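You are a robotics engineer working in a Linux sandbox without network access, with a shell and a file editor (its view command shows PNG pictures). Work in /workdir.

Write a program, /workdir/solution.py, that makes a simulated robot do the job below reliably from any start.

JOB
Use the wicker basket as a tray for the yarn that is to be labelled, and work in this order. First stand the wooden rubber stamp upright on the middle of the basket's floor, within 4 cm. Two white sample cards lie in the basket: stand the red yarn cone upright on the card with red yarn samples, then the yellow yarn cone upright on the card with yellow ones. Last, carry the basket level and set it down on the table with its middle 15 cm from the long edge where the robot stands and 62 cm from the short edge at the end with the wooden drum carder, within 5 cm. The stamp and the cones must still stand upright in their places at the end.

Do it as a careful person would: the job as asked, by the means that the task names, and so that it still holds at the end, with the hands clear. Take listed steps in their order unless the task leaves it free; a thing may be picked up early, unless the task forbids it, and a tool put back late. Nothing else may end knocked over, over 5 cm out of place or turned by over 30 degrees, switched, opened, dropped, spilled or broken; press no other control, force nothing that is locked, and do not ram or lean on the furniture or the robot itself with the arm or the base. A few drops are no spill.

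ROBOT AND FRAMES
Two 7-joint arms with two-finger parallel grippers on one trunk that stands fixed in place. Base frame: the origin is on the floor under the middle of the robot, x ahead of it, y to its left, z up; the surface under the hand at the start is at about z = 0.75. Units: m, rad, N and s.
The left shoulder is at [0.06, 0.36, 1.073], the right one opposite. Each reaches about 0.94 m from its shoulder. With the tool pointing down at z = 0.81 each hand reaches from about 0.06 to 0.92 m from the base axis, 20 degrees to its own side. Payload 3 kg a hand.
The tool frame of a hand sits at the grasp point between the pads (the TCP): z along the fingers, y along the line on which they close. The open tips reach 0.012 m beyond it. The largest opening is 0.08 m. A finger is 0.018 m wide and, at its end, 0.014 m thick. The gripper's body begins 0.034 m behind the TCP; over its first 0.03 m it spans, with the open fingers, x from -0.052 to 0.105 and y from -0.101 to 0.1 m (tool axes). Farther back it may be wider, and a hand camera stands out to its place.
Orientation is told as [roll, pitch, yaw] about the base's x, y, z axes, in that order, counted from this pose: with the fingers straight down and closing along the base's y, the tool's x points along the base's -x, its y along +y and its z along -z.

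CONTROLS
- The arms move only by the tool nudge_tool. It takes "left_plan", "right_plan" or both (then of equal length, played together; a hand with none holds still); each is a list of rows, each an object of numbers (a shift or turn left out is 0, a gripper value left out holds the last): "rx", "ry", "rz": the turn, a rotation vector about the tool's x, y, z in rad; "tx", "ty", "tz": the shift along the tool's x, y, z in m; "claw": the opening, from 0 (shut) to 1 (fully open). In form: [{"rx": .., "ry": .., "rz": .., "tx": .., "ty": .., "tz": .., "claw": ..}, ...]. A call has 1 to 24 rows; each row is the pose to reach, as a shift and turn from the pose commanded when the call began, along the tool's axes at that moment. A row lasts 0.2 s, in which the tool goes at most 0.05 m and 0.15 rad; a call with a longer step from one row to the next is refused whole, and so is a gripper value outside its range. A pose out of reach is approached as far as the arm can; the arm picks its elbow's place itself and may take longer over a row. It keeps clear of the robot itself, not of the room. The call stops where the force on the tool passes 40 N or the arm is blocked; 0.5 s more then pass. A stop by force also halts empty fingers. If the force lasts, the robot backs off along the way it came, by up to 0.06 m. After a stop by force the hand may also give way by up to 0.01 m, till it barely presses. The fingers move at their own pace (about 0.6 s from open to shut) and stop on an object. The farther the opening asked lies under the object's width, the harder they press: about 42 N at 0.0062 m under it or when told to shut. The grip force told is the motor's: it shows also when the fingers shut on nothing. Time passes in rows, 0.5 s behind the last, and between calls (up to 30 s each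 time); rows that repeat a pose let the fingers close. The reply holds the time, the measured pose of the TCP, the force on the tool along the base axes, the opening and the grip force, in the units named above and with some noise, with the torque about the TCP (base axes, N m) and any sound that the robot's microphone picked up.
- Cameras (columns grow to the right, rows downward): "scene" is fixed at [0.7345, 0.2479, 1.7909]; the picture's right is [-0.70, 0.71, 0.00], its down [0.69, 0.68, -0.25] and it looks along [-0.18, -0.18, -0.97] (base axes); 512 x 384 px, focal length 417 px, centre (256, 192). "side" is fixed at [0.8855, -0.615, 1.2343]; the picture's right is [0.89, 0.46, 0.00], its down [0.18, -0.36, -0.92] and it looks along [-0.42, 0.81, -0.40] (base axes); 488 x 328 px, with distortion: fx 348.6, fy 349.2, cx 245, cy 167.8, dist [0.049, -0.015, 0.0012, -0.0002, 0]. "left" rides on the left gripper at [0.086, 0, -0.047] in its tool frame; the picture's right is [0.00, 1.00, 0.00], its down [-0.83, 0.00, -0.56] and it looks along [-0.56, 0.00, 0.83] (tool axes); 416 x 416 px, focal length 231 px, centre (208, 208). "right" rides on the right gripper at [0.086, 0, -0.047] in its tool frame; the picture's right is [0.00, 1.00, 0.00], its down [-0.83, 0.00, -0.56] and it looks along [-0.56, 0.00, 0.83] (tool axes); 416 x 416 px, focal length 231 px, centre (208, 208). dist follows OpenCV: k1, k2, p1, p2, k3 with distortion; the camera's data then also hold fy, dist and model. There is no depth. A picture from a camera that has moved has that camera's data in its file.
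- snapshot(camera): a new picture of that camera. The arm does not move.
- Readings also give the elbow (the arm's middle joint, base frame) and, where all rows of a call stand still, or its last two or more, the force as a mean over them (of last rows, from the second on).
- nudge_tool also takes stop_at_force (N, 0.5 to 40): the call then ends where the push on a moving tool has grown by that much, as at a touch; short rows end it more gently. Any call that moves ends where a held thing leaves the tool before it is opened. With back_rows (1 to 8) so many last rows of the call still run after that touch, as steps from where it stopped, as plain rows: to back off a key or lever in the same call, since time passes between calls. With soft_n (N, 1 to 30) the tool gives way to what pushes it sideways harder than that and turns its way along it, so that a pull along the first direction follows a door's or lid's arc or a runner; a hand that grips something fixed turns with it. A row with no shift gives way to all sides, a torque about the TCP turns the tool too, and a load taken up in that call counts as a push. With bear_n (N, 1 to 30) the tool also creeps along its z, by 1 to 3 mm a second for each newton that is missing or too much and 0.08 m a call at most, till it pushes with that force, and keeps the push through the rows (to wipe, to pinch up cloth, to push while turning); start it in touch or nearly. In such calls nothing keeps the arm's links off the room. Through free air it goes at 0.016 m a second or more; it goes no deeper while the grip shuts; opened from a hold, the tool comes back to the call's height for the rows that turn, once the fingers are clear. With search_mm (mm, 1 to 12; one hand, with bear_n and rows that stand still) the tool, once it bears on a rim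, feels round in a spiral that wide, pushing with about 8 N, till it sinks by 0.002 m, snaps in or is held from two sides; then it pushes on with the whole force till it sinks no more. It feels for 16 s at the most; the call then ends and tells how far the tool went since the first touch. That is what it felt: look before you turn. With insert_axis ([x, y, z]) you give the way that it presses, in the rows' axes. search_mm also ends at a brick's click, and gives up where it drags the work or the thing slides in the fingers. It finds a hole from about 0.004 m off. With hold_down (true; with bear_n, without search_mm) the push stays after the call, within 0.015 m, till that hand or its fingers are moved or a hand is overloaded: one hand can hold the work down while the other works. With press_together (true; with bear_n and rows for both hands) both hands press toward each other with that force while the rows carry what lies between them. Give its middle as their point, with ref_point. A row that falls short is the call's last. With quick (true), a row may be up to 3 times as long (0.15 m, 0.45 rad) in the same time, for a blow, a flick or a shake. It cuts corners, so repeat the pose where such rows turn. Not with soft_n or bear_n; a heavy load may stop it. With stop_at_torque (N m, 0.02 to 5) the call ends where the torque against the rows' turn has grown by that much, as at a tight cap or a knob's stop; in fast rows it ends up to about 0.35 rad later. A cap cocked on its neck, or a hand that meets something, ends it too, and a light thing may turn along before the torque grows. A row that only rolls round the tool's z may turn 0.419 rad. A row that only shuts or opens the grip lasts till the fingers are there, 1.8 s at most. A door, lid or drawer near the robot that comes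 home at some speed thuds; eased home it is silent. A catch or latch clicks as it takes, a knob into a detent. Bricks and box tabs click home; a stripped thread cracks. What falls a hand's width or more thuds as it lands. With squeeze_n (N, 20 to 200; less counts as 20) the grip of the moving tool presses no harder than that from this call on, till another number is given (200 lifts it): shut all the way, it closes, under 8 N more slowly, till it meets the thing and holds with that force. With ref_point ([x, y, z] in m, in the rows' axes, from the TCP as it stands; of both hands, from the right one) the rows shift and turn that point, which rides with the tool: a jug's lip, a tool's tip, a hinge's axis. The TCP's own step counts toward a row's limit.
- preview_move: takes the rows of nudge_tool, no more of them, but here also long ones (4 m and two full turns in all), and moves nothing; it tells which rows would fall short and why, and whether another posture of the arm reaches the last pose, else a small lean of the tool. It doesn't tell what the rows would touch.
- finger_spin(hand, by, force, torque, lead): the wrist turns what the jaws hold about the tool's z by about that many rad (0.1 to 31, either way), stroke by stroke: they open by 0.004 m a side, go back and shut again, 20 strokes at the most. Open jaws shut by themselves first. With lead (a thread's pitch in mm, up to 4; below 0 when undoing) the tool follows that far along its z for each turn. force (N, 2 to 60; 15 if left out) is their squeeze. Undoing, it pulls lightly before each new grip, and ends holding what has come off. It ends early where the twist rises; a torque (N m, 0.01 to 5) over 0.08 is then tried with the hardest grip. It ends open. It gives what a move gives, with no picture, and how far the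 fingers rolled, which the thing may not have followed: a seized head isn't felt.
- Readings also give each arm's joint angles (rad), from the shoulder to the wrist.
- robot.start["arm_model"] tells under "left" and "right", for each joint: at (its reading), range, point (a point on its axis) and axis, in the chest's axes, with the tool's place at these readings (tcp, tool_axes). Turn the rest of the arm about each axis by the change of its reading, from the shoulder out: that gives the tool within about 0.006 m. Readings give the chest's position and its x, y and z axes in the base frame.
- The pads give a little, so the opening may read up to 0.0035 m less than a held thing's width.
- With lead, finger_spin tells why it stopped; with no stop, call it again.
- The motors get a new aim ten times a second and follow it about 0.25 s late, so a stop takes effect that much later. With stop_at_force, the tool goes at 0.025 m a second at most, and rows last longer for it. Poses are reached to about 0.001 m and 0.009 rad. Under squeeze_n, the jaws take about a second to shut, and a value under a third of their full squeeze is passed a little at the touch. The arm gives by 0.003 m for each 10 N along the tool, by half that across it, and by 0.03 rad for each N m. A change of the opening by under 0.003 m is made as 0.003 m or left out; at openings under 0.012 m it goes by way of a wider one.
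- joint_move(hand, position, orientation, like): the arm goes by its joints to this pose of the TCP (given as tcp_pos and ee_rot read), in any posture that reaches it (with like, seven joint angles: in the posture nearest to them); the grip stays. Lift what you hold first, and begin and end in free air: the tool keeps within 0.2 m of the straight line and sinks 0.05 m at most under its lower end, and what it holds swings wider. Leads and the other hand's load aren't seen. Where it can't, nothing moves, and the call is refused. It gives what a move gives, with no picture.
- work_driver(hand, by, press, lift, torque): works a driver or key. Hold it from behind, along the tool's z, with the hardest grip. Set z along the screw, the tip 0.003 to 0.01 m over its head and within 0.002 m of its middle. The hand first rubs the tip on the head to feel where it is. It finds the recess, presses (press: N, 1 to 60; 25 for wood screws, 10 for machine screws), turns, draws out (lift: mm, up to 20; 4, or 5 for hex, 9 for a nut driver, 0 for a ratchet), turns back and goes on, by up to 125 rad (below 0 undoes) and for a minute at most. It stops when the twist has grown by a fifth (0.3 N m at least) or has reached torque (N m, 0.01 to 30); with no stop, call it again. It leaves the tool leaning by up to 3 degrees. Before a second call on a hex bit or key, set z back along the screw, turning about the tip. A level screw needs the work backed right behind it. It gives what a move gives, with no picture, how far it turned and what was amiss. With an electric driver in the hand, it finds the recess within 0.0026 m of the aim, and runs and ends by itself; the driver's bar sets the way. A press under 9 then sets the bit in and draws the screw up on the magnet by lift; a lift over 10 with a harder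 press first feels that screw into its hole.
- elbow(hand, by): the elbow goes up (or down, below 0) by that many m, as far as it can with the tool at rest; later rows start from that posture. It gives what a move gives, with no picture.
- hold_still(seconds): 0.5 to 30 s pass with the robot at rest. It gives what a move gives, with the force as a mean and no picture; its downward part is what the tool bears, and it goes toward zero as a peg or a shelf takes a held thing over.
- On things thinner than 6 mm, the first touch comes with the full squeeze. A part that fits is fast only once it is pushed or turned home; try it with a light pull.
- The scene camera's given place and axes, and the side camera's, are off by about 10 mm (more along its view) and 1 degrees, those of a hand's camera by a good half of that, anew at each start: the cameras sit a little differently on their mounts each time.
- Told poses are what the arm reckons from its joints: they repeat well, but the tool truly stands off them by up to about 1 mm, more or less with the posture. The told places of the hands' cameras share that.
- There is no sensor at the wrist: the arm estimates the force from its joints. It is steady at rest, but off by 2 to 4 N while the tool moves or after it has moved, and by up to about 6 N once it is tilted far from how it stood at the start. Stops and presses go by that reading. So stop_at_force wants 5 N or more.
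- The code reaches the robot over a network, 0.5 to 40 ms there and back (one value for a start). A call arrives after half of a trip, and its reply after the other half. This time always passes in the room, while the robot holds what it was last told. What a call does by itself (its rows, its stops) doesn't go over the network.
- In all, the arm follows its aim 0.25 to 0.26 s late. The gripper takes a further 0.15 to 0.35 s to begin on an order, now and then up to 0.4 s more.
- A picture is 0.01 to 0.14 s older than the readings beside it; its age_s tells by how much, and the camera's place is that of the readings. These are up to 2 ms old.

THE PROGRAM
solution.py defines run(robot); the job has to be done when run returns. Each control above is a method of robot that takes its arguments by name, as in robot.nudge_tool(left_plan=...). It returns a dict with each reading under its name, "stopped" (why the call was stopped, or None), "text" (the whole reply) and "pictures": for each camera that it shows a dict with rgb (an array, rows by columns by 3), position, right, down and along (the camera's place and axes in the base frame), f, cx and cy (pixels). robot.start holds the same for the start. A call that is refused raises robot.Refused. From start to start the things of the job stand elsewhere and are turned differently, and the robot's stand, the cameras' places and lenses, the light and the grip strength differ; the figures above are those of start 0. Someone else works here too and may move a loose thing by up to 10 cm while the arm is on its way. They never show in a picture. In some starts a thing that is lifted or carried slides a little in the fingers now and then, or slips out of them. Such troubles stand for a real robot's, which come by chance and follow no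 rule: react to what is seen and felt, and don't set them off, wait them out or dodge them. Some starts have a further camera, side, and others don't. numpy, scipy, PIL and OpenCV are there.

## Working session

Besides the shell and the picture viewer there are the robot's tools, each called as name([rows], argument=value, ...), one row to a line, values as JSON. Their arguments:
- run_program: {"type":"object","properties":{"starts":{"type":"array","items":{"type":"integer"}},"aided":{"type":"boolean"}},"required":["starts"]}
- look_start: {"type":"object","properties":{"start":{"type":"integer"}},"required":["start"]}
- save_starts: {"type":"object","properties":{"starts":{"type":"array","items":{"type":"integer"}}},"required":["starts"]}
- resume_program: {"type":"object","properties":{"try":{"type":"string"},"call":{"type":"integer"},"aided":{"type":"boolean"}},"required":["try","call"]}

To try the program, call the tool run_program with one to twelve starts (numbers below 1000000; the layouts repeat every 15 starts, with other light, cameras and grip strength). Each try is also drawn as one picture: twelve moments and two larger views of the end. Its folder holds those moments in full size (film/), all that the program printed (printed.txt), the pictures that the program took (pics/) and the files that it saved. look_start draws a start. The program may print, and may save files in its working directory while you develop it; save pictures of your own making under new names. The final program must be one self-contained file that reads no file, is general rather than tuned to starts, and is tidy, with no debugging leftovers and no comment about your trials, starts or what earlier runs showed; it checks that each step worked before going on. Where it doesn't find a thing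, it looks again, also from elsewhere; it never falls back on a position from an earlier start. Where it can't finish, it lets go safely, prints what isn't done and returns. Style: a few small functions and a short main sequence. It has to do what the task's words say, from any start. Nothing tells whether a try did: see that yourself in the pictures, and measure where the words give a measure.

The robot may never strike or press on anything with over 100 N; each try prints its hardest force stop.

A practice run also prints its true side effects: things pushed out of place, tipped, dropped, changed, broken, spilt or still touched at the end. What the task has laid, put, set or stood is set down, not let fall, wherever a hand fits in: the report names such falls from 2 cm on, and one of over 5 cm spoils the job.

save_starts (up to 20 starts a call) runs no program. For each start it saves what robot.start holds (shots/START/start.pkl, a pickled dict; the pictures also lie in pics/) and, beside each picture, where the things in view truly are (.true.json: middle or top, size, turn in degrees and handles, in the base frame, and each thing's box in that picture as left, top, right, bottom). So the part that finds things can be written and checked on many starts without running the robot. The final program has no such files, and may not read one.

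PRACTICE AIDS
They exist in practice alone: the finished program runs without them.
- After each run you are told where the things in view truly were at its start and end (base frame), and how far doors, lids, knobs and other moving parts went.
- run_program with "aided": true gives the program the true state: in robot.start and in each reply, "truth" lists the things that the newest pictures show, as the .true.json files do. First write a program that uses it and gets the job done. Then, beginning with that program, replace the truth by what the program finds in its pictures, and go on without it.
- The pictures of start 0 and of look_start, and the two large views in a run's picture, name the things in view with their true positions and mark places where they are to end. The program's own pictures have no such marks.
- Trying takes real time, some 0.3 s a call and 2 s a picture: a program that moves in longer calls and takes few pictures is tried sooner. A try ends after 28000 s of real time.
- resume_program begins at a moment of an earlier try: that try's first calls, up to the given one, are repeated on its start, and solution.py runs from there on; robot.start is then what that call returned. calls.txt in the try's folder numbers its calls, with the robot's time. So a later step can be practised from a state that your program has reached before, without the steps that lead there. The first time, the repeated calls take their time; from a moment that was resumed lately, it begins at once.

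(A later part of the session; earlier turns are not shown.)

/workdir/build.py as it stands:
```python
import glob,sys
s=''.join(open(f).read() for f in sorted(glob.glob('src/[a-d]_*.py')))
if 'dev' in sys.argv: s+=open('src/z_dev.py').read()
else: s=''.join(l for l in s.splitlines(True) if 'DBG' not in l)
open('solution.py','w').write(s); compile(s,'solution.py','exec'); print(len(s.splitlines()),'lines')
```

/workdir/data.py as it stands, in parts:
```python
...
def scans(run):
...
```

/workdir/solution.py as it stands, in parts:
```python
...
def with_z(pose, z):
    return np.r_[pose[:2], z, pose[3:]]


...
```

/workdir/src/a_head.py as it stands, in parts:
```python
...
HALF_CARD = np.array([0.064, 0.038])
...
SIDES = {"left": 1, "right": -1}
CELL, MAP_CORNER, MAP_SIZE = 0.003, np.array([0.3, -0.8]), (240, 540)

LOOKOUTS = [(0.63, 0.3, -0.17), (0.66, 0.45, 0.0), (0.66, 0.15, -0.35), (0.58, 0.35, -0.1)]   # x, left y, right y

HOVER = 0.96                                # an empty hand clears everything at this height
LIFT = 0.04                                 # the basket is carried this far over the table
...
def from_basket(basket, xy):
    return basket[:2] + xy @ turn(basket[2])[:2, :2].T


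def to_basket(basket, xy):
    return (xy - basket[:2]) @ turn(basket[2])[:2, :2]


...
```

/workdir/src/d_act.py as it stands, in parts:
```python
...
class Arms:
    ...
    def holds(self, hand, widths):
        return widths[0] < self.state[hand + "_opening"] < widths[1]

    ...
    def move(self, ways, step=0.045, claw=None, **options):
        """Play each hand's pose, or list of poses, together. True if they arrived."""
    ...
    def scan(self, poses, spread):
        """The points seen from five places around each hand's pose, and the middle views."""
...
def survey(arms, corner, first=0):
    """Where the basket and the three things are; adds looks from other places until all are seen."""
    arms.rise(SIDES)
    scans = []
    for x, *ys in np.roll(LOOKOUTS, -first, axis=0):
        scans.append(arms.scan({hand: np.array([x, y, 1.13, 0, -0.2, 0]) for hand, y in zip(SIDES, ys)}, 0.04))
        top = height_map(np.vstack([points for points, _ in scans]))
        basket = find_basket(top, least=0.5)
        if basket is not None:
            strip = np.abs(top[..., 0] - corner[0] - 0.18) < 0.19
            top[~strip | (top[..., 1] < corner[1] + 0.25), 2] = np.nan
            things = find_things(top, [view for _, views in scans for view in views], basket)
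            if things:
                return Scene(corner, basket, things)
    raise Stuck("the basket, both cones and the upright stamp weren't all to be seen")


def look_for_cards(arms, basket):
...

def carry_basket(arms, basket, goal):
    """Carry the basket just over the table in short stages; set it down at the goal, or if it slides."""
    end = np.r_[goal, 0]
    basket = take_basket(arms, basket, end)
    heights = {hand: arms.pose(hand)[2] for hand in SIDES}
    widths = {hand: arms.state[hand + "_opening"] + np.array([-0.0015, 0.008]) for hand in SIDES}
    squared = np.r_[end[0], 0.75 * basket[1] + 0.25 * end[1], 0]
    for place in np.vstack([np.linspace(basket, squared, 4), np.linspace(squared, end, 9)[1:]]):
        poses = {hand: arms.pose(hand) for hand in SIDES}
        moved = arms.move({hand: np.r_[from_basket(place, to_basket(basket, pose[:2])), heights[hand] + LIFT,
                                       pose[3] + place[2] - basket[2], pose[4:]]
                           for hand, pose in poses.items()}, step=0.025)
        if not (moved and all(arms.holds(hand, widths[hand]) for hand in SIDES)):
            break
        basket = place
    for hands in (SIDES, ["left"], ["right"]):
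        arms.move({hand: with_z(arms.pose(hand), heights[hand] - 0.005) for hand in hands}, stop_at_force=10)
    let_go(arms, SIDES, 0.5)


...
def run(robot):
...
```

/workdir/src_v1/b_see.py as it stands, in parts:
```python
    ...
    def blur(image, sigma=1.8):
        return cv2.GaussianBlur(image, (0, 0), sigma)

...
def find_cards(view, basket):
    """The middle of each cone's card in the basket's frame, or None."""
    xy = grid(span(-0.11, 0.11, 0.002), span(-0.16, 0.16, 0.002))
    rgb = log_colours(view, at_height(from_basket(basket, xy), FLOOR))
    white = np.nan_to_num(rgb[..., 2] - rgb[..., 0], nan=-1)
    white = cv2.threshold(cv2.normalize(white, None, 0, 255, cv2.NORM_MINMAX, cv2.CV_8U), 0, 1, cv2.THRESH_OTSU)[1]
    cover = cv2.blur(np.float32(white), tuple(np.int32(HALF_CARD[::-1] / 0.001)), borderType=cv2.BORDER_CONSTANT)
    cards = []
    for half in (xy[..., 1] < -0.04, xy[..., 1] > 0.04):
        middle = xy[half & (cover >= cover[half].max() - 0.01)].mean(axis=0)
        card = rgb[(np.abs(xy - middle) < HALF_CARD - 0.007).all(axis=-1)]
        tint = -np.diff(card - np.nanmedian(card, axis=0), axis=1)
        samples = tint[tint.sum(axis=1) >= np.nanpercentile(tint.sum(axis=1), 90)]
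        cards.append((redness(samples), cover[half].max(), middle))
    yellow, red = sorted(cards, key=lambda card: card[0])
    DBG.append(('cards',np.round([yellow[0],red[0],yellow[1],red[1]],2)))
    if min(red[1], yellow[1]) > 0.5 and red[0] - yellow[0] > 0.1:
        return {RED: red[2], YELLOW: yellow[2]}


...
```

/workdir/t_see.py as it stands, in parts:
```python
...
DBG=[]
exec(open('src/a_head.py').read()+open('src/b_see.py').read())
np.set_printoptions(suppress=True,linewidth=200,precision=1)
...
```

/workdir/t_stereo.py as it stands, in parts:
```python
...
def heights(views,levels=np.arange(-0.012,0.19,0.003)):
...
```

```bash
cd /workdir && python3 - <<'E'
p='src/a_head.py'; s=open(p).read()
s=s.replace('''CELL, MAP_CORNER, MAP_SIZE = 0.003, np.array([0.3, -0.8]), (240, 540)

LOOKOUTS = [(0.63, 0.3, -0.17), (0.66, 0.45, 0.0), (0.66, 0.15, -0.35), (0.58, 0.35, -0.1)]   # x, left y, right y

''','''CELL, MAP_CORNER, MAP_SIZE = 0.003, np.array([0.3, -0.8]), (240, 540)       # of the height map

# Where the hands look over the table from: x, the left hand's y, the right hand's y.
LOOKOUTS = [(0.63, 0.3, -0.17), (0.66, 0.45, 0.0), (0.66, 0.15, -0.35), (0.58, 0.35, -0.1)]

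''')
open(p,'w').write(s)
p='src/b_see.py'; s=open(p).read()
s=s.replace('''    white = np.nan_to_num(rgb[..., 2] - rgb[..., 0], nan=-1)
    white = cv2.threshold(cv2.normalize(white, None, 0, 255, cv2.NORM_MINMAX, cv2.CV_8U), 0, 1, cv2.THRESH_OTSU)[1]
    cover = cv2.blur(np.float32(white), tuple(np.int32(HALF_CARD[::-1] / 0.001)), borderType=cv2.BORDER_CONSTANT)
''','''    blueness = np.nan_to_num(rgb[..., 2] - rgb[..., 0], nan=-1)
    blueness = cv2.normalize(blueness, None, 0, 255, cv2.NORM_MINMAX, cv2.CV_8U)
    white = np.float32(cv2.threshold(blueness, 0, 1, cv2.THRESH_OTSU)[1])
    cover = cv2.blur(white, tuple(np.int32(HALF_CARD[::-1] / 0.001)), borderType=cv2.BORDER_CONSTANT)
''')
open(p,'w').write(s)
p='src/d_act.py'; s=open(p).read()
s=s.replace('''        scans.append(arms.scan({hand: np.array([x, y, 1.13, 0, -0.2, 0]) for hand, y in zip(SIDES, ys)}, 0.04))
''','''        poses = {hand: np.array([x, y, 1.13, 0, -0.2, 0]) for hand, y in zip(SIDES, ys)}
        scans.append(arms.scan(poses, 0.04))
''')
s=s.replace('''        poses = {hand: arms.pose(hand) for hand in SIDES}
        moved = arms.move({hand: np.r_[from_basket(place, to_basket(basket, pose[:2])), heights[hand] + LIFT,
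                                       pose[3] + place[2] - basket[2], pose[4:]]
                           for hand, pose in poses.items()}, step=0.025)
        if not (moved and all(arms.holds(hand, widths[hand]) for hand in SIDES)):
            break
''','''        poses = {hand: with_z(carried(arms.pose(hand), basket, place), heights[hand] + LIFT) for hand in SIDES}
        if not (arms.move(poses, step=0.025) and all(arms.holds(hand, widths[hand]) for hand in SIDES)):
            break
''')
s=s.replace('''def carry_basket(arms''','''def carried(pose, basket, place):
    """Where a hand on the basket has to be for the basket to be at this place."""
    xy = from_basket(place, to_basket(basket, pose[:2]))
    return np.r_[xy, pose[2], pose[3] + place[2] - basket[2], pose[4:]]


def carry_basket(arms''')
open(p,'w').write(s)
E
python3 build.py; awk 'length>105{print FNR": "length": "$0}' solution.py; sed -n '/^# -* the steps/,$p' solution.py
```

```text
737 lines
690: 111:         poses = {hand: with_z(carried(arms.pose(hand), basket, place), heights[hand] + LIFT) for hand in SIDES}
695: 109:         arms.move({hand: with_z(arms.pose(hand), heights[hand] - 0.005) for hand in hands}, stop_at_force=10)
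# ---------------------------------------------------------------- the steps

def parked(hand):
    return np.array([0.45, 0.58 * SIDES[hand], 1.15, 0, 0, 0])


def look_for_corner(arms):
    """The corner of the table between the robot's edge and the drum carder's end, on its right."""
    for x, y in [(0.55, -0.65), (0.48, -0.78), (0.62, -0.72)]:
        corner = find_corner(arms.view("right", np.array([x, y, 1.15, 0, -0.2, 0])))
        if corner is not None:
            return corner
    raise Stuck("the corner of the table wasn't found")


def survey(arms, corner, first=0):
    """Where the basket and the three things are; adds looks from other places until all are seen."""
    arms.rise(SIDES)
    scans = []
    for x, *ys in np.roll(LOOKOUTS, -first, axis=0):
        poses = {hand: np.array([x, y, 1.13, 0, -0.2, 0]) for hand, y in zip(SIDES, ys)}
        scans.append(arms.scan(poses, 0.04))
        top = height_map(np.vstack([points for points, _ in scans]))
        basket = find_basket(top, least=0.5)
        if basket is not None:
            strip = np.abs(top[..., 0] - corner[0] - 0.18) < 0.19
            top[~strip | (top[..., 1] < corner[1] + 0.25), 2] = np.nan
            things = find_things(top, [view for _, views in scans for view in views], basket)
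            if things:
                return Scene(corner, basket, things)
    raise Stuck("the basket, both cones and the upright stamp weren't all to be seen")


def look_for_cards(arms, basket):
    hand = "left" if basket[1] > 0 else "right"
    for x, y, z in [(0, 0, 0.99), (-0.02, 0.03, 1.03), (0.02, -0.03, 0.97)]:
        cards = find_cards(arms.view(hand, np.r_[basket[:2] + [x, y], z, basket[2], 0, 0]), basket)
        if cards:
            return cards
    raise Stuck("the two sample cards weren't told apart")


def let_go(arms, hands, claw, press=0.004):
    """Open the hands, bearing down a little so that nothing clings to a finger, and lift them clear."""
    ajar = min(claw, (max(arms.state[hand + "_opening"] for hand in hands) + 0.009) / 0.08)
    for opening, down in ((ajar, press), (claw, 0.001)):
        arms.move({hand: [arms.pose(hand) - [0, 0, down, 0, 0, 0]] * 4 for hand in hands}, claw=opening)
    arms.rise(hands, step=0.03)


def pick_up(arms, scene, hand, name, pose, pick):
    """Look at the thing from close by and take hold of it. Returns its pose as seen."""
    kind, lookout = KINDS[name], hover(np.r_[pick[:4], np.clip(pick[4], -0.55, 0.35), 0])
    top = height_map(arms.scan({hand: lookout}, 0.02)[0])
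    wipe_basket(top, scene.basket)
    for other, place in scene.things.items():
        wipe_thing(top, KINDS[other], place)
    top[np.linalg.norm(top[..., :2] - pick[:2], axis=-1) > 0.06 + 0.05 * pose[4], 2] = np.nan
    seen = find_shape(top, scene.basket, kind, pose[4])
    if seen is None:
        raise Missed(f"the {name} wasn't found from close by")
    seen[:3] -= kind.overshoot * turn(pick[3])[:, 0]
    aim = np.r_[grip_point(kind, seen), pick[3] + wrap(seen[3] - pose[3]), pick[4:]]
    if np.linalg.norm((aim - pick)[:3]) > 0.02 or abs(aim[3] - pick[3]) > 0.4:
        raise Missed(f"the {name} wasn't where it had been seen")
    if not (arms.move({hand: hover(aim)}) and arms.move({hand: aim}, stop_at_force=10)):
        raise Missed(f"the hand didn't get down to the {name}")
    arms.grip([hand], 0, squeeze_n=40)
    if not arms.holds(hand, kind.widths):
        let_go(arms, [hand], 1)
        raise Missed(f"the grip on the {name} wasn't sound")
    return seen


def carry_and_set_down(arms, scene, hand, load, spot):
    """True if the held thing has come to stand at this hand pose."""
    way = carry_way(scene, hand, load, arms.pose(hand), spot)
    if arms.move({hand: np.vstack([way, with_z(spot, spot[2] + 0.035)])}):
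        arms.move({hand: with_z(spot, spot[2] - 0.012)}, step=0.003, stop_at_force=6)
    return not arms.lost() and np.linalg.norm((arms.pose(hand) - spot)[:3]) < 0.03


def move_thing(arms, scene, name, target):
    """Take a thing to its target, or one stage nearer. True if it was set down at the target."""
    kind, pose = KINDS[name], scene.things[name]
    scene = scene._replace(things={n: p for n, p in scene.things.items() if n != name})
    for leans in (kind.leans, (-5, 5), (-10, 10), (-20, 20)):
        plan = plan_move(scene, kind._replace(leans=leans), pose, target)
        if plan:
            break
    else:
        raise Missed(f"no hand can take the {name} to its place")
    hand, pick, place = plan
    arms.move({other: parked(other) for other in SIDES if other != hand})
    pose = pick_up(arms, scene, hand, name, pose, pick)
    pick = arms.pose(hand)
    load = (solid(kind, 0.008) @ turn(*pose[3:]).T + pose[:3] - pick[:3]) @ tool_axes(pick)
    arrived = carry_and_set_down(arms, scene, hand, load, place)
    if not (arrived or arms.lost() or carry_and_set_down(arms, scene, hand, load, pick) or arms.lost()):
        arms.move({hand: with_z(arms.pose(hand), pick[2] - 0.012)}, stop_at_force=6)
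    let_go(arms, [hand], 0.8, kind.press)
    return arrived and np.linalg.norm(place[:2] - target) < 0.01


def take_basket(arms, basket, end):
    """Look at the basket from close by and grip both short sides. Returns its pose as seen."""
    lookouts = {hand: np.r_[grip[:2] - [0.03, 0], 1.02, grip[3], 0, 0]
                for hand, grip in rim_grips(basket, end).items()}
    seen = find_basket(height_map(arms.scan(lookouts, 0.025)[0]), least=0.3)
    if seen is None or np.linalg.norm(seen[:2] - basket[:2]) > 0.03:
        raise Missed("the basket wasn't where it had been seen")
    grips = rim_grips(seen, end)
    ways = {hand: [hover(grip), with_z(grip, RIM + 0.05)] for hand, grip in grips.items()}
    if not (arms.move(ways, claw=0.5) and arms.move(grips, stop_at_force=10)):
        raise Missed("the hands didn't get down to the basket's rim")
    arms.grip(SIDES, 0, squeeze_n=200)
    if not all(arms.holds(hand, WALL_WIDTHS) for hand in SIDES):
        let_go(arms, SIDES, 0.5)
        raise Missed("the grip on the basket wasn't sound")
    return seen


def carried(pose, basket, place):
    """Where a hand on the basket has to be for the basket to be at this place."""
    xy = from_basket(place, to_basket(basket, pose[:2]))
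    return np.r_[xy, pose[2], pose[3] + place[2] - basket[2], pose[4:]]


def carry_basket(arms, basket, goal):
    """Carry the basket just over the table in short stages; set it down at the goal, or if it slides."""
    end = np.r_[goal, 0]
    basket = take_basket(arms, basket, end)
    heights = {hand: arms.pose(hand)[2] for hand in SIDES}
    widths = {hand: arms.state[hand + "_opening"] + np.array([-0.0015, 0.008]) for hand in SIDES}
    squared = np.r_[end[0], 0.75 * basket[1] + 0.25 * end[1], 0]
    for place in np.vstack([np.linspace(basket, squared, 4), np.linspace(squared, end, 9)[1:]]):
        poses = {hand: with_z(carried(arms.pose(hand), basket, place), heights[hand] + LIFT) for hand in SIDES}
        if not (arms.move(poses, step=0.025) and all(arms.holds(hand, widths[hand]) for hand in SIDES)):
            break
        basket = place
    for hands in (SIDES, ["left"], ["right"]):
        arms.move({hand: with_z(arms.pose(hand), heights[hand] - 0.005) for hand in hands}, stop_at_force=10)
    let_go(arms, SIDES, 0.5)


def still_standing(scene, places, names):
    """The names up to the first thing that isn't seen upright in its place in the basket."""
    def stands(name):
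        pose = scene.things[name]
        off = np.linalg.norm(to_basket(scene.basket, pose[:2]) - places[name])
        return off < KINDS[name].slack and not pose[4]

    return list(takewhile(stands, names))


def run(robot):
    arms, placed, done, misses = Arms(robot), [], [], 0
    try:
        scene = survey(arms, look_for_corner(arms))
        goal = scene.corner + FROM_CORNER
        places = {STAMP: np.zeros(2), **look_for_cards(arms, scene.basket)}
        for _ in range(ROUNDS):
            try:
                if len(done) < len(KINDS):
                    name = list(KINDS)[len(done)]
                    arrived = move_thing(arms, scene, name, from_basket(scene.basket, places[name]))
                    placed = done + [name] if arrived else done
                elif np.linalg.norm(scene.basket[:2] - goal) > 0.025:
                    carry_basket(arms, scene.basket, goal)
                else:
                    print("Done: the loaded basket stands in its place.")
                    return
                misses = 0
            except Missed as why:
                misses += 1
                if misses > len(LOOKOUTS):
                    raise Stuck(why)
            scene = survey(arms, scene.corner, first=misses)
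            done = still_standing(scene, places, placed)
        raise Stuck("too many tries")
    except Stuck as why:
        arms.rise(SIDES)
        todo = [f"the {name}" for name in KINDS if name not in done] + ["the basket"]
        print(f"Stopped: {why}. Not put in place: {', '.join(todo)}.")
```

```bash
cd /workdir && python3 - <<'E'
p='src/d_act.py'; s=open(p).read()
s=s.replace('''        poses = {hand: with_z(carried(arms.pose(hand), basket, place), heights[hand] + LIFT) for hand in SIDES}
''','''        poses = {hand: carried(arms.pose(hand), basket, place, heights[hand] + LIFT) for hand in SIDES}
''')
s=s.replace('''def carried(pose, basket, place):
    """Where a hand on the basket has to be for the basket to be at this place."""
    xy = from_basket(place, to_basket(basket, pose[:2]))
    return np.r_[xy, pose[2], pose[3] + place[2] - basket[2], pose[4:]]
''','''def carried(pose, basket, place, z):
    """The pose, at height z, in which a hand on the basket holds it over this place."""
    xy = from_basket(place, to_basket(basket, pose[:2]))
    return np.r_[xy, z, pose[3] + place[2] - basket[2], pose[4:]]
''')
s=s.replace('''        arms.move({hand: with_z(arms.pose(hand), heights[hand] - 0.005) for hand in hands}, stop_at_force=10)
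''','''        poses = {hand: with_z(arms.pose(hand), heights[hand] - 0.005) for hand in hands}
        arms.move(poses, stop_at_force=10)
''')
s=s.replace('''def run(robot):
''','''def run(robot):
    """Look, do the first step that is still open, and look again, until no step is left."""
''')
s=s.replace('''def look_for_cards(arms, basket):
''','''def look_for_cards(arms, basket):
    """Each cone's place in the basket's frame, seen from over the empty basket."""
''')
s=s.replace('''    """Take a thing to its target, or one stage nearer. True if it was set down at the target."""
''','''    """Take a thing to its target, or one stage nearer; put it back if the way is blocked.

    True if it was set down at the target.
    """
''')
open(p,'w').write(s)
E
python3 build.py; awk 'length>105{print FNR": "length": "$0}' solution.py; grep -n -i -E "DBG|truth|open\(|start ?[0-9]|pickle" solution.py; python3 - <<'E'
import ast,re
s=open('/workdir/solution.py').read(); t=ast.parse(s)
names=[n.name for n in ast.walk(t) if isinstance(n,(ast.FunctionDef,ast.ClassDef))]
for n in t.body:
    if isinstance(n,ast.Assign):
        names+=[x.id for tg in n.targets for x in ast.walk(tg) if isinstance(x,ast.Name)]
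    if isinstance(n,(ast.Import,ast.ImportFrom)): names+=[a.asname or a.name for a in n.names]
print('unused:',[n for n in names if len(re.findall(r'\b'+n+r'\b',s))<2])
E
cp solution.py final_v1.py; md5sum solution.py
```

```text
743 lines
unused: ['run', '__init__']
19ff878ec6ed0abeec7fb1acd21313c1  solution.py
```

run_program(starts=[300,301,302,303,304,305,306,307,308,309,310,311])

```text
start 300: the program ran to its end; ended at 260 s after 213 calls; force stops 0; side effects: none; picture: runs/045_start300/film.png
truly, at the start (base frame, m): rubber stamp middle [0.732, -0.18, 0.789], turned 39.0 degrees; wicker basket middle [0.69, 0.3, 0.815], turned -90.0 degrees; red yarn cone middle [0.762, -0.071, 0.825], turned -86.0 degrees; red yarn sample card middle [0.69, 0.205, 0.759], turned 180.0 degrees; yellow yarn cone middle [0.606, -0.095, 0.825], turned 97.0 degrees; yellow yarn sample card middle [0.69, 0.395, 0.759], turned 180.0 degrees; pine table front strip top [0.67, 0.15, 0.75], turned -90.0 degrees
truly, at the end (base frame, m): rubber stamp middle [0.678, -0.187, 0.797], turned 16.0 degrees; wicker basket middle [0.679, -0.186, 0.815], turned -90.0 degrees; red yarn cone middle [0.679, -0.277, 0.833], turned -86.0 degrees; red yarn sample card middle [0.679, -0.281, 0.759], turned -180.0 degrees; yellow yarn cone middle [0.682, -0.091, 0.833], turned 97.0 degrees; yellow yarn sample card middle [0.679, -0.091, 0.759], turned -180.0 degrees; pine table front strip top [0.67, 0.15, 0.75], turned -90.0 degrees; wide shed stick middle [0.845, -0.235, 0.754], turned -90.0 degrees
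truly, parts that move: warp beam turns from 0 (shut) to -14 (open) degrees: -0 at the start, -0 to -0 on the way, -0 at the end; row counter count key slides from 0 (shut) to 2 (open) mm: -0 at the start, -0 to -0 on the way, -0 at the end; row counter reset key slides from 0 (shut) to 2 (open) mm: -0 at the start, -0 to -0 on the way, -0 at the end; warp beam wing nut turns from 0 (shut) to 180 (open) degrees: 0 at the start, 0 to 0 on the way, 0 at the end
Done: the loaded basket stands in its place.

start 301: the program ran to its end; ended at 293 s after 248 calls; force stops 0; side effects: none; picture: runs/045_start301/film.png
truly, at the start (base frame, m): rubber stamp middle [0.642, -0.22, 0.789], turned -152.0 degrees; wicker basket middle [0.64, 0.3, 0.815], turned -90.0 degrees; red yarn cone middle [0.726, -0.009, 0.825], turned -116.0 degrees; red yarn sample card middle [0.64, 0.205, 0.759], turned 180.0 degrees; yellow yarn cone middle [0.549, -0.102, 0.825], turned 70.0 degrees; yellow yarn sample card middle [0.64, 0.395, 0.759], turned 180.0 degrees; pine table front strip top [0.62, 0.15, 0.75], turned -90.0 degrees; wide shed stick middle [0.795, -0.235, 0.754], turned -90.0 degrees; sanding block middle [0.89, -0.17, 0.765], turned -86.0 degrees; waxing sponge middle [0.89, -0.32, 0.764]; roll of raw wool middle [0.795, -0.45, 0.76], turned -98.0 degrees
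truly, at the end (base frame, m): rubber stamp middle [0.649, -0.18, 0.797], turned -141.0 degrees; wicker basket middle [0.65, -0.179, 0.815], turned -91.0 degrees; red yarn cone middle [0.646, -0.275, 0.833], turned -113.0 degrees; red yarn sample card middle [0.648, -0.275, 0.759], turned 178.0 degrees; yellow yarn cone middle [0.653, -0.087, 0.833], turned 70.0 degrees; yellow yarn sample card middle [0.651, -0.083, 0.759], turned 179.0 degrees; pine table front strip top [0.62, 0.15, 0.75], turned -90.0 degrees; wide shed stick middle [0.795, -0.235, 0.754], turned -90.0 degrees; sanding block middle [0.89, -0.17, 0.765], turned -86.0 degrees
truly, parts that move: warp beam turns from 0 (shut) to -14 (open) degrees: -0 at the start, -0 to -0 on the way, -0 at the end; warp beam wing nut turns from 0 (shut) to 180 (open) degrees: 0 at the start, 0 to 0 on the way, 0 at the end; row counter count key slides from 0 (shut) to 2 (open) mm: -0 at the start, -0 to -0 on the way, -0 at the end; row counter reset key slides from 0 (shut) to 2 (open) mm: -0 at the start, -0 to -0 on the way, -0 at the end
Done: the loaded basket stands in its place.

start 302: the program ran to its end; ended at 268 s after 213 calls; force stops 0; side effects: none; picture: runs/045_start302/film.png
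truly, at the start (base frame, m): rubber stamp middle [0.699, -0.354, 0.789], turned -105.0 degrees; wicker basket middle [0.718, 0.304, 0.815], turned -85.0 degrees; red yarn cone middle [0.739, -0.111, 0.825], turned 49.0 degrees; red yarn sample card middle [0.726, 0.209, 0.759], turned -175.0 degrees; yellow yarn cone middle [0.589, -0.231, 0.825], turned -62.0 degrees; yellow yarn sample card middle [0.71, 0.399, 0.759], turned -175.0 degrees; pine table front strip top [0.67, 0.05, 0.75], turned -90.0 degrees
truly, at the end (base frame, m): rubber stamp middle [0.688, -0.285, 0.797], turned -110.0 degrees; wicker basket middle [0.689, -0.283, 0.815], turned -90.0 degrees; red yarn cone middle [0.688, -0.376, 0.833], turned 44.0 degrees; red yarn sample card middle [0.689, -0.375, 0.759], turned -180.0 degrees; yellow yarn cone middle [0.689, -0.178, 0.833], turned 22.0 degrees; yellow yarn sample card middle [0.69, -0.186, 0.759], turned -180.0 degrees; pine table front strip top [0.67, 0.05, 0.75], turned -90.0 degrees
truly, parts that move: row counter reset key slides from 0 (shut) to 2 (open) mm: -0 at the start, -0 to -0 on the way, -0 at the end; warp beam wing nut turns from 0 (shut) to 180 (open) degrees: 0 at the start, 0 to 0 on the way, 0 at the end; warp beam turns from 0 (shut) to -14 (open) degrees: -0 at the start, -0 to -0 on the way, -0 at the end; row counter count key slides from 0 (shut) to 2 (open) mm: -0 at the start, -0 to -0 on the way, -0 at the end
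Done: the loaded basket stands in its place.

start 303: the program ran to its end; ended at 263 s after 214 calls; force stops 0; side effects: none; picture: runs/045_start303/film.png
truly, at the start (base frame, m): rubber stamp middle [0.656, -0.179, 0.789], turned 153.0 degrees; wicker basket middle [0.61, 0.367, 0.815], turned 100.0 degrees; red yarn cone middle [0.673, 0.016, 0.825], turned -11.0 degrees; red yarn sample card middle [0.594, 0.461, 0.759], turned 10.0 degrees; yellow yarn cone middle [0.551, -0.076, 0.825], turned 71.0 degrees; yellow yarn sample card middle [0.626, 0.273, 0.759], turned 10.0 degrees; pine table front strip top [0.62, 0.15, 0.75], turned -90.0 degrees
truly, at the end (base frame, m): rubber stamp middle [0.653, -0.194, 0.797], turned 171.0 degrees; wicker basket middle [0.65, -0.195, 0.815], turned 89.0 degrees; red yarn cone middle [0.655, -0.1, 0.833], turned -21.0 degrees; red yarn sample card middle [0.652, -0.1, 0.759], turned -1.0 degrees; yellow yarn cone middle [0.647, -0.287, 0.833], turned 60.0 degrees; yellow yarn sample card middle [0.649, -0.29, 0.759], turned -1.0 degrees; pine table front strip top [0.62, 0.15, 0.75], turned -90.0 degrees; wide shed stick middle [0.795, -0.235, 0.754], turned -90.0 degrees; sanding block middle [0.89, -0.17, 0.765], turned -86.0 degrees
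truly, parts that move: warp beam turns from 0 (shut) to -14 (open) degrees: -0 at the start, -0 to -0 on the way, -0 at the end; warp beam wing nut turns from 0 (shut) to 180 (open) degrees: 0 at the start, 0 to 0 on the way, 0 at the end; row counter count key slides from 0 (shut) to 2 (open) mm: -0 at the start, -0 to -0 on the way, -0 at the end; row counter reset key slides from 0 (shut) to 2 (open) mm: -0 at the start, -0 to -0 on the way, -0 at the end
Done: the loaded basket stands in its place.

start 304: the program ran to its end; ended at 281 s after 212 calls; force stops 0; side effects: none; picture: runs/045_start304/film.png
truly, at the start (base frame, m): rubber stamp middle [0.769, -0.217, 0.789], turned -97.0 degrees; wicker basket middle [0.696, 0.285, 0.815], turned 87.0 degrees; red yarn cone middle [0.809, -0.061, 0.825], turned 110.0 degrees; red yarn sample card middle [0.702, 0.38, 0.759], turned -3.0 degrees; yellow yarn cone middle [0.677, -0.089, 0.825], turned 20.0 degrees; yellow yarn sample card middle [0.69, 0.19, 0.759], turned -3.0 degrees; pine table front strip top [0.72, 0.1, 0.75], turned -90.0 degrees
truly, at the end (base frame, m): rubber stamp middle [0.727, -0.242, 0.797], turned -126.0 degrees; wicker basket middle [0.725, -0.243, 0.815], turned 90.0 degrees; red yarn cone middle [0.731, -0.148, 0.833], turned -165.0 degrees; red yarn sample card middle [0.725, -0.148, 0.759], turned 1.0 degrees; yellow yarn cone middle [0.729, -0.336, 0.833], turned 24.0 degrees; yellow yarn sample card middle [0.726, -0.336, 0.759], turned 1.0 degrees; pine table front strip top [0.72, 0.1, 0.75], turned -90.0 degrees
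truly, parts that move: warp beam turns from 0 (shut) to -14 (open) degrees: -0 at the start, -0 to -0 on the way, -0 at the end; row counter count key slides from 0 (shut) to 2 (open) mm: -0 at the start, -0 to -0 on the way, -0 at the end; warp beam wing nut turns from 0 (shut) to 180 (open) degrees: 0 at the start, 0 to 0 on the way, 0 at the end; row counter reset key slides from 0 (shut) to 2 (open) mm: -0 at the start, -0 to -0 on the way, -0 at the end
Done: the loaded basket stands in its place.

start 305: the program ran to its end; ended at 210 s after 177 calls; force stops 0; side effects: none; picture: runs/045_start305/film.png
truly, at the start (base frame, m): rubber stamp middle [0.71, -0.282, 0.789], turned 106.0 degrees; wicker basket middle [0.693, 0.109, 0.815], turned 100.0 degrees; red yarn cone middle [0.742, -0.167, 0.825], turned -83.0 degrees; red yarn sample card middle [0.676, 0.203, 0.759], turned 10.0 degrees; yellow yarn cone middle [0.618, -0.194, 0.825], turned 84.0 degrees; yellow yarn sample card middle [0.71, 0.015, 0.759], turned 10.0 degrees; pine table front strip top [0.67, 0.05, 0.75], turned -90.0 degrees
truly, at the end (base frame, m): rubber stamp middle [0.69, -0.277, 0.797], turned 54.0 degrees; wicker basket middle [0.695, -0.276, 0.815], turned 89.0 degrees; red yarn cone middle [0.697, -0.188, 0.833], turned -84.0 degrees; red yarn sample card middle [0.697, -0.182, 0.759], turned -1.0 degrees; yellow yarn cone middle [0.691, -0.373, 0.833], turned 71.0 degrees; yellow yarn sample card middle [0.693, -0.37, 0.759], turned -2.0 degrees; pine table front strip top [0.67, 0.05, 0.75], turned -90.0 degrees
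truly, parts that move: warp beam turns from 0 (shut) to -14 (open) degrees: -0 at the start, -0 to -0 on the way, -0 at the end; warp beam wing nut turns from 0 (shut) to 180 (open) degrees: 0 at the start, 0 to 0 on the way, 0 at the end; row counter count key slides from 0 (shut) to 2 (open) mm: -0 at the start, -0 to -0 on the way, -0 at the end; row counter reset key slides from 0 (shut) to 2 (open) mm: -0 at the start, -0 to -0 on the way, -0 at the end
Done: the loaded basket stands in its place.

start 306: the program ran to its end; ended at 211 s after 178 calls; force stops 0; side effects: none; picture: runs/045_start306/film.png
truly, at the start (base frame, m): rubber stamp middle [0.647, -0.157, 0.789], turned 147.0 degrees; wicker basket middle [0.602, 0.307, 0.815], turned 87.0 degrees; red yarn cone middle [0.735, -0.011, 0.825], turned -157.0 degrees; red yarn sample card middle [0.606, 0.402, 0.759], turned -3.0 degrees; yellow yarn cone middle [0.616, -0.036, 0.825], turned -135.0 degrees; yellow yarn sample card middle [0.598, 0.212, 0.759], turned -3.0 degrees; pine table front strip top [0.62, 0.15, 0.75], turned -90.0 degrees; wide shed stick middle [0.795, -0.235, 0.754], turned -90.0 degrees
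truly, at the end (base frame, m): rubber stamp middle [0.633, -0.172, 0.797], turned 140.0 degrees; wicker basket middle [0.632, -0.175, 0.815], turned 91.0 degrees; red yarn cone middle [0.635, -0.078, 0.833], turned -164.0 degrees; red yarn sample card middle [0.631, -0.08, 0.759], turned 1.0 degrees; yellow yarn cone middle [0.639, -0.269, 0.833], turned -131.0 degrees; yellow yarn sample card middle [0.634, -0.269, 0.759], turned 1.0 degrees; pine table front strip top [0.62, 0.15, 0.75], turned -90.0 degrees; wide shed stick middle [0.795, -0.235, 0.754], turned -90.0 degrees; sanding block middle [0.89, -0.17, 0.765], turned -86.0 degrees
truly, parts that move: warp beam turns from 0 (shut) to -14 (open) degrees: -0 at the start, -0 to -0 on the way, -0 at the end; warp beam wing nut turns from 0 (shut) to 180 (open) degrees: 0 at the start, 0 to 0 on the way, 0 at the end; row counter reset key slides from 0 (shut) to 2 (open) mm: -0 at the start, -0 to -0 on the way, -0 at the end; row counter count key slides from 0 (shut) to 2 (open) mm: -0 at the start, -0 to -0 on the way, -0 at the end
Done: the loaded basket stands in its place.

start 307: the program ran to its end; ended at 262 s after 212 calls; force stops 0; side effects: none; picture: runs/045_start307/film.png
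truly, at the start (base frame, m): rubber stamp middle [0.711, -0.134, 0.789], turned 134.0 degrees; wicker basket middle [0.636, 0.3, 0.815], turned -94.0 degrees; red yarn cone middle [0.734, -0.033, 0.825], turned -114.0 degrees; red yarn sample card middle [0.629, 0.205, 0.759], turned 176.0 degrees; yellow yarn cone middle [0.598, -0.006, 0.825], turned 41.0 degrees; yellow yarn sample card middle [0.643, 0.395, 0.759], turned 176.0 degrees; pine table front strip top [0.62, 0.1, 0.75], turned -90.0 degrees; wide shed stick middle [0.795, -0.285, 0.754], turned -90.0 degrees; sanding block middle [0.89, -0.22, 0.765], turned -86.0 degrees
truly, at the end (base frame, m): rubber stamp middle [0.636, -0.238, 0.797], turned 137.0 degrees; wicker basket middle [0.632, -0.235, 0.815], turned -90.0 degrees; red yarn cone middle [0.63, -0.328, 0.833], turned -111.0 degrees; red yarn sample card middle [0.632, -0.328, 0.759], turned 179.0 degrees; yellow yarn cone middle [0.634, -0.142, 0.833], turned 45.0 degrees; yellow yarn sample card middle [0.632, -0.138, 0.759], turned 180.0 degrees; pine table front strip top [0.62, 0.1, 0.75], turned -90.0 degrees; wide shed stick middle [0.795, -0.285, 0.754], turned -90.0 degrees
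truly, parts that move: warp beam turns from 0 (shut) to -14 (open) degrees: -0 at the start, -0 to -0 on the way, -0 at the end; warp beam wing nut turns from 0 (shut) to 180 (open) degrees: 0 at the start, 0 to 0 on the way, 0 at the end; row counter count key slides from 0 (shut) to 2 (open) mm: -0 at the start, -0 to -0 on the way, -0 at the end; row counter reset key slides from 0 (shut) to 2 (open) mm: -0 at the start, -0 to -0 on the way, -0 at the end
Done: the loaded basket stands in its place.

start 308: the program ran to its end; ended at 227 s after 194 calls; force stops 0; side effects: none; picture: runs/045_start308/film.png
truly, at the start (base frame, m): rubber stamp middle [0.587, -0.171, 0.789], turned -159.0 degrees; wicker basket middle [0.628, 0.457, 0.815], turned -88.0 degrees; red yarn cone middle [0.706, -0.055, 0.825], turned 13.0 degrees; red yarn sample card middle [0.631, 0.362, 0.759], turned -178.0 degrees; yellow yarn cone middle [0.551, -0.07, 0.825], turned -49.0 degrees; yellow yarn sample card middle [0.625, 0.552, 0.759], turned -178.0 degrees; pine table front strip top [0.62, 0.1, 0.75], turned -90.0 degrees
truly, at the end (base frame, m): rubber stamp middle [0.629, -0.225, 0.797], turned -169.0 degrees; wicker basket middle [0.626, -0.225, 0.815], turned -89.0 degrees; red yarn cone middle [0.629, -0.322, 0.833], turned 13.0 degrees; red yarn sample card middle [0.628, -0.321, 0.759], turned -179.0 degrees; yellow yarn cone middle [0.628, -0.135, 0.833], turned -47.0 degrees; yellow yarn sample card middle [0.625, -0.131, 0.759], turned -178.0 degrees; pine table front strip top [0.62, 0.1, 0.75], turned -90.0 degrees; wide shed stick middle [0.795, -0.285, 0.754], turned -90.0 degrees
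truly, parts that move: warp beam turns from 0 (shut) to -14 (open) degrees: -0 at the start, -0 to -0 on the way, -0 at the end; warp beam wing nut turns from 0 (shut) to 180 (open) degrees: 0 at the start, 0 to 0 on the way, 0 at the end; row counter count key slides from 0 (shut) to 2 (open) mm: -0 at the start, -0 to -0 on the way, -0 at the end
Done: the loaded basket stands in its place.

start 309: the program ran to its end; ended at 299 s after 246 calls; force stops 0; side effects: none; picture: runs/045_start309/film.png
truly, at the start (base frame, m): rubber stamp middle [0.629, -0.253, 0.789], turned -34.0 degrees; wicker basket middle [0.69, 0.2, 0.815], turned -90.0 degrees; red yarn cone middle [0.776, -0.092, 0.825], turned 28.0 degrees; red yarn sample card middle [0.69, 0.105, 0.759], turned 180.0 degrees; yellow yarn cone middle [0.586, -0.09, 0.825], turned 83.0 degrees; yellow yarn sample card middle [0.69, 0.295, 0.759], turned 180.0 degrees; pine table front strip top [0.67, 0.05, 0.75], turned -90.0 degrees; wide shed stick middle [0.845, -0.335, 0.754], turned -90.0 degrees
truly, at the end (base frame, m): rubber stamp middle [0.69, -0.28, 0.797], turned -34.0 degrees; wicker basket middle [0.688, -0.282, 0.815], turned -91.0 degrees; red yarn cone middle [0.686, -0.371, 0.833], turned 15.0 degrees; red yarn sample card middle [0.688, -0.376, 0.759], turned 179.0 degrees; yellow yarn cone middle [0.691, -0.188, 0.833], turned 82.0 degrees; yellow yarn sample card middle [0.689, -0.186, 0.759], turned 180.0 degrees; pine table front strip top [0.67, 0.05, 0.75], turned -90.0 degrees
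truly, parts that move: warp beam turns from 0 (shut) to -14 (open) degrees: -0 at the start, -0 to -0 on the way, -0 at the end; warp beam wing nut turns from 0 (shut) to 180 (open) degrees: 0 at the start, 0 to 0 on the way, 0 at the end; row counter reset key slides from 0 (shut) to 2 (open) mm: -0 at the start, -0 to -0 on the way, -0 at the end; row counter count key slides from 0 (shut) to 2 (open) mm: -0 at the start, -0 to -0 on the way, -0 at the end
Done: the loaded basket stands in its place.

start 310: the program ran to its end; ended at 262 s after 212 calls; force stops 0; side effects: none; picture: runs/045_start310/film.png
truly, at the start (base frame, m): rubber stamp middle [0.724, -0.265, 0.789], turned 103.0 degrees; wicker basket middle [0.771, 0.302, 0.815], turned 95.0 degrees; red yarn cone middle [0.767, -0.046, 0.825], turned -49.0 degrees; red yarn sample card middle [0.763, 0.397, 0.759], turned 5.0 degrees; yellow yarn cone middle [0.635, -0.15, 0.825], turned 20.0 degrees; yellow yarn sample card middle [0.779, 0.207, 0.759], turned 5.0 degrees; pine table front strip top [0.72, 0.1, 0.75], turned -90.0 degrees
truly, at the end (base frame, m): rubber stamp middle [0.738, -0.23, 0.797], turned 139.0 degrees; wicker basket middle [0.74, -0.227, 0.815], turned 90.0 degrees; red yarn cone middle [0.737, -0.127, 0.833], turned -3.0 degrees; red yarn sample card middle [0.74, -0.13, 0.759], turned 1.0 degrees; yellow yarn cone middle [0.745, -0.326, 0.833], turned 16.0 degrees; yellow yarn sample card middle [0.741, -0.32, 0.759], turned 0.0 degrees; pine table front strip top [0.72, 0.1, 0.75], turned -90.0 degrees
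truly, parts that move: warp beam turns from 0 (shut) to -14 (open) degrees: -0 at the start, -0 to -0 on the way, -0 at the end; row counter count key slides from 0 (shut) to 2 (open) mm: -0 at the start, -0 to -0 on the way, -0 at the end; row counter reset key slides from 0 (shut) to 2 (open) mm: -0 at the start, -0 to -0 on the way, -0 at the end; warp beam wing nut turns from 0 (shut) to 180 (open) degrees: 0 at the start, 0 to 0 on the way, 0 at the end
Done: the loaded basket stands in its place.

start 311: the program ran to its end; ended at 382 s after 339 calls; force stops 0; side effects: none; picture: runs/045_start311/film.png
truly, at the start (base frame, m): rubber stamp middle [0.61, -0.332, 0.789], turned 87.0 degrees; wicker basket middle [0.679, 0.304, 0.815], turned 91.0 degrees; red yarn cone middle [0.735, -0.102, 0.825], turned -73.0 degrees; red yarn sample card middle [0.678, 0.399, 0.759], turned 1.0 degrees; yellow yarn cone middle [0.581, -0.19, 0.825], turned -155.0 degrees; yellow yarn sample card middle [0.68, 0.209, 0.759], turned 1.0 degrees; pine table front strip top [0.67, 0.05, 0.75], turned -90.0 degrees
truly, at the end (base frame, m): rubber stamp middle [0.691, -0.278, 0.797], turned 95.0 degrees; wicker basket middle [0.69, -0.279, 0.815], turned 90.0 degrees; red yarn cone middle [0.694, -0.187, 0.833], turned -25.0 degrees; red yarn sample card middle [0.691, -0.184, 0.759], turned -1.0 degrees; yellow yarn cone middle [0.694, -0.373, 0.833], turned -154.0 degrees; yellow yarn sample card middle [0.691, -0.373, 0.759], turned 2.0 degrees; pine table front strip top [0.67, 0.05, 0.75], turned -90.0 degrees
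truly, parts that move: warp beam wing nut turns from 0 (shut) to 180 (open) degrees: 0 at the start, 0 to 0 on the way, 0 at the end; row counter count key slides from 0 (shut) to 2 (open) mm: -0 at the start, -0 to -0 on the way, -0 at the end; warp beam turns from 0 (shut) to -14 (open) degrees: -0 at the start, -0 to -0 on the way, -0 at the end; row counter reset key slides from 0 (shut) to 2 (open) mm: -0 at the start, -0 to -0 on the way, -0 at the end
Done: the loaded basket stands in its place.
```

```bash
cd /workdir && ls runs/045_start311 runs/045_start311/film; ls runs/045_start311/pics | wc -l; head -5 runs/045_start311/calls.txt; for s in 300 301 308 309 311; do echo $s; awk '{printf "%s", ($4=="snapshot"?"s":"n")}' runs/045_start$s/calls.txt | sed -e 's/nssnssnssnssnss/ SURVEY /g' -e 's/nsnsnsnsns/ close /g'; echo; done
```

```text
runs/045_start311:
calls.txt
film
film.png
pics
printed.txt
solution.py

runs/045_start311/film:
00_0s.png
01_25s.png
02_46s.png
03_70s.png
04_94s.png
05_112s.png
06_143s.png
07_171s.png
08_216s.png
09_270s.png
10_316s.png
11_382s.png
312
1 3.1 s nudge_tool
2 3.1 s snapshot
3 3.9 s nudge_tool
4 7.2 s nudge_tool
5 7.2 s snapshot
300
nsn SURVEY nsn close nnnnnnnnn SURVEY n close nnnnnnnnnn SURVEY n close nnnnnnnnn SURVEY n close nnnnnnnnn SURVEY  SURVEY nnnnnnnnnnnnnnnnnnnnnn SURVEY 
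301
nsn SURVEY nsn close nnnnnnnnn SURVEY n close nnnnnnnnnn SURVEY n close nnnnnnnn SURVEY n close nnnnnnnnn SURVEY n close nnnnnnnnnn SURVEY  SURVEY nnnnnnnnnnnnnnnnnnnnnn SURVEY 
308
nsn SURVEY  SURVEY nsn close nnnnnnnnnn SURVEY n close nnnnnnnnn SURVEY n close nnnnnnnnnn SURVEY  SURVEY nnnnnnnnnnnnnnnnnnnnnn SURVEY 
309
nsn SURVEY nsn close nnnnnnnnn SURVEY n close nnnnnnnnn SURVEY n close nnnnnnnn SURVEY n close nnnnnnnnn SURVEY n close nnnnnnnnn SURVEY  SURVEY nnnnnnnnnnnnnnnnnnnnnn SURVEY 
311
nsn SURVEY nsn close nnnnnnnnn SURVEY n close nnnnnnnnn SURVEY n close nnnnnnnnnn SURVEY n close nnnnnnnnn SURVEY  SURVEY nnnnnnnnnnnnn SURVEY  SURVEY nnnnnnnnnnn SURVEY  SURVEY nnnnnnnnnnnn SURVEY  SURVEY nnnnnnnnnnnnnnnnnnnnnn SURVEY 
```

View /workdir/runs/045_start311/film.png

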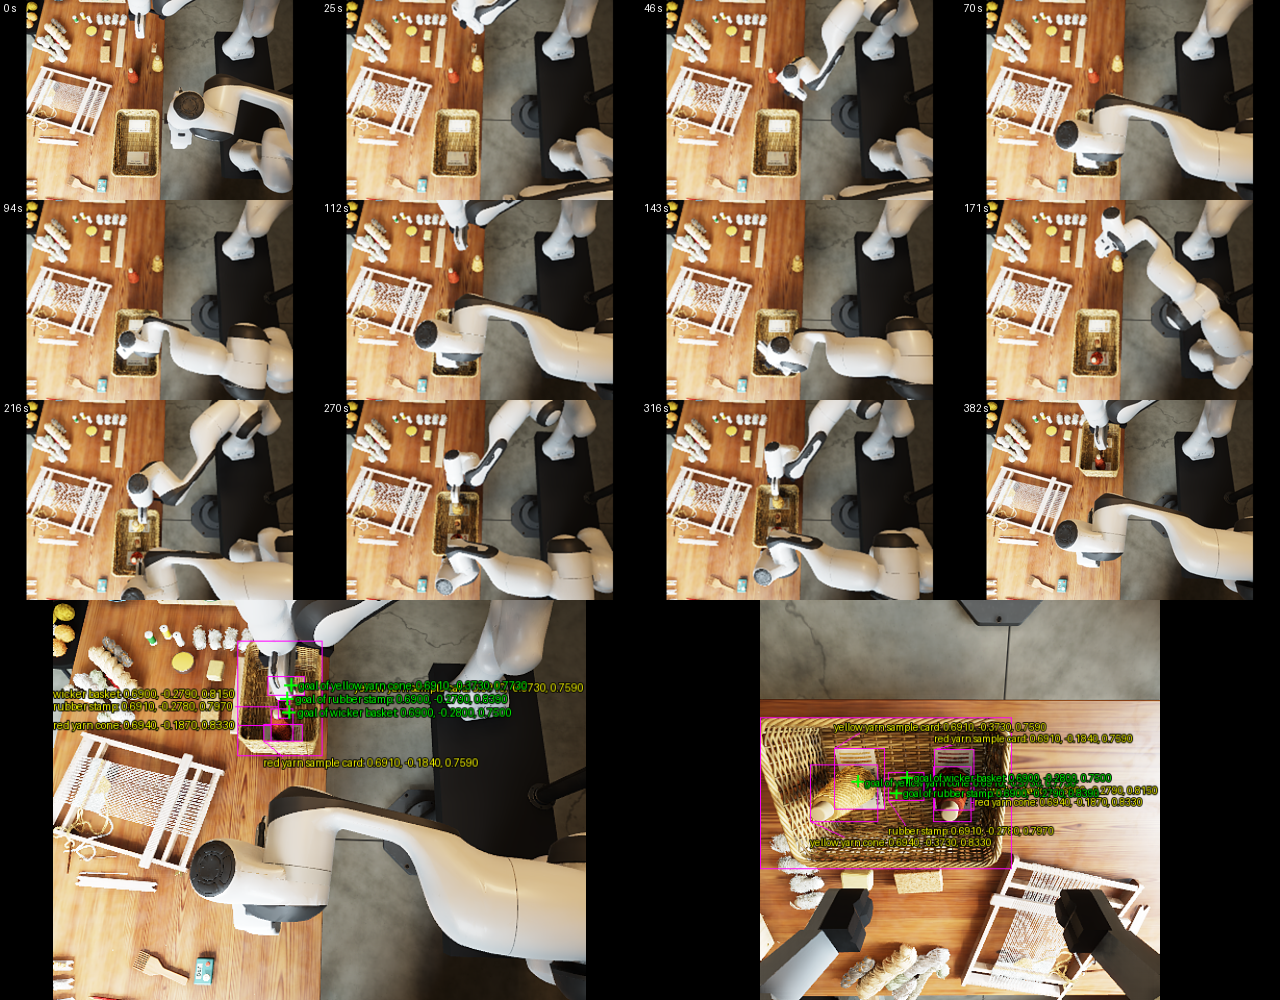

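```bash
cd /workdir && python3 build.py dev
```

```text
783 lines
```

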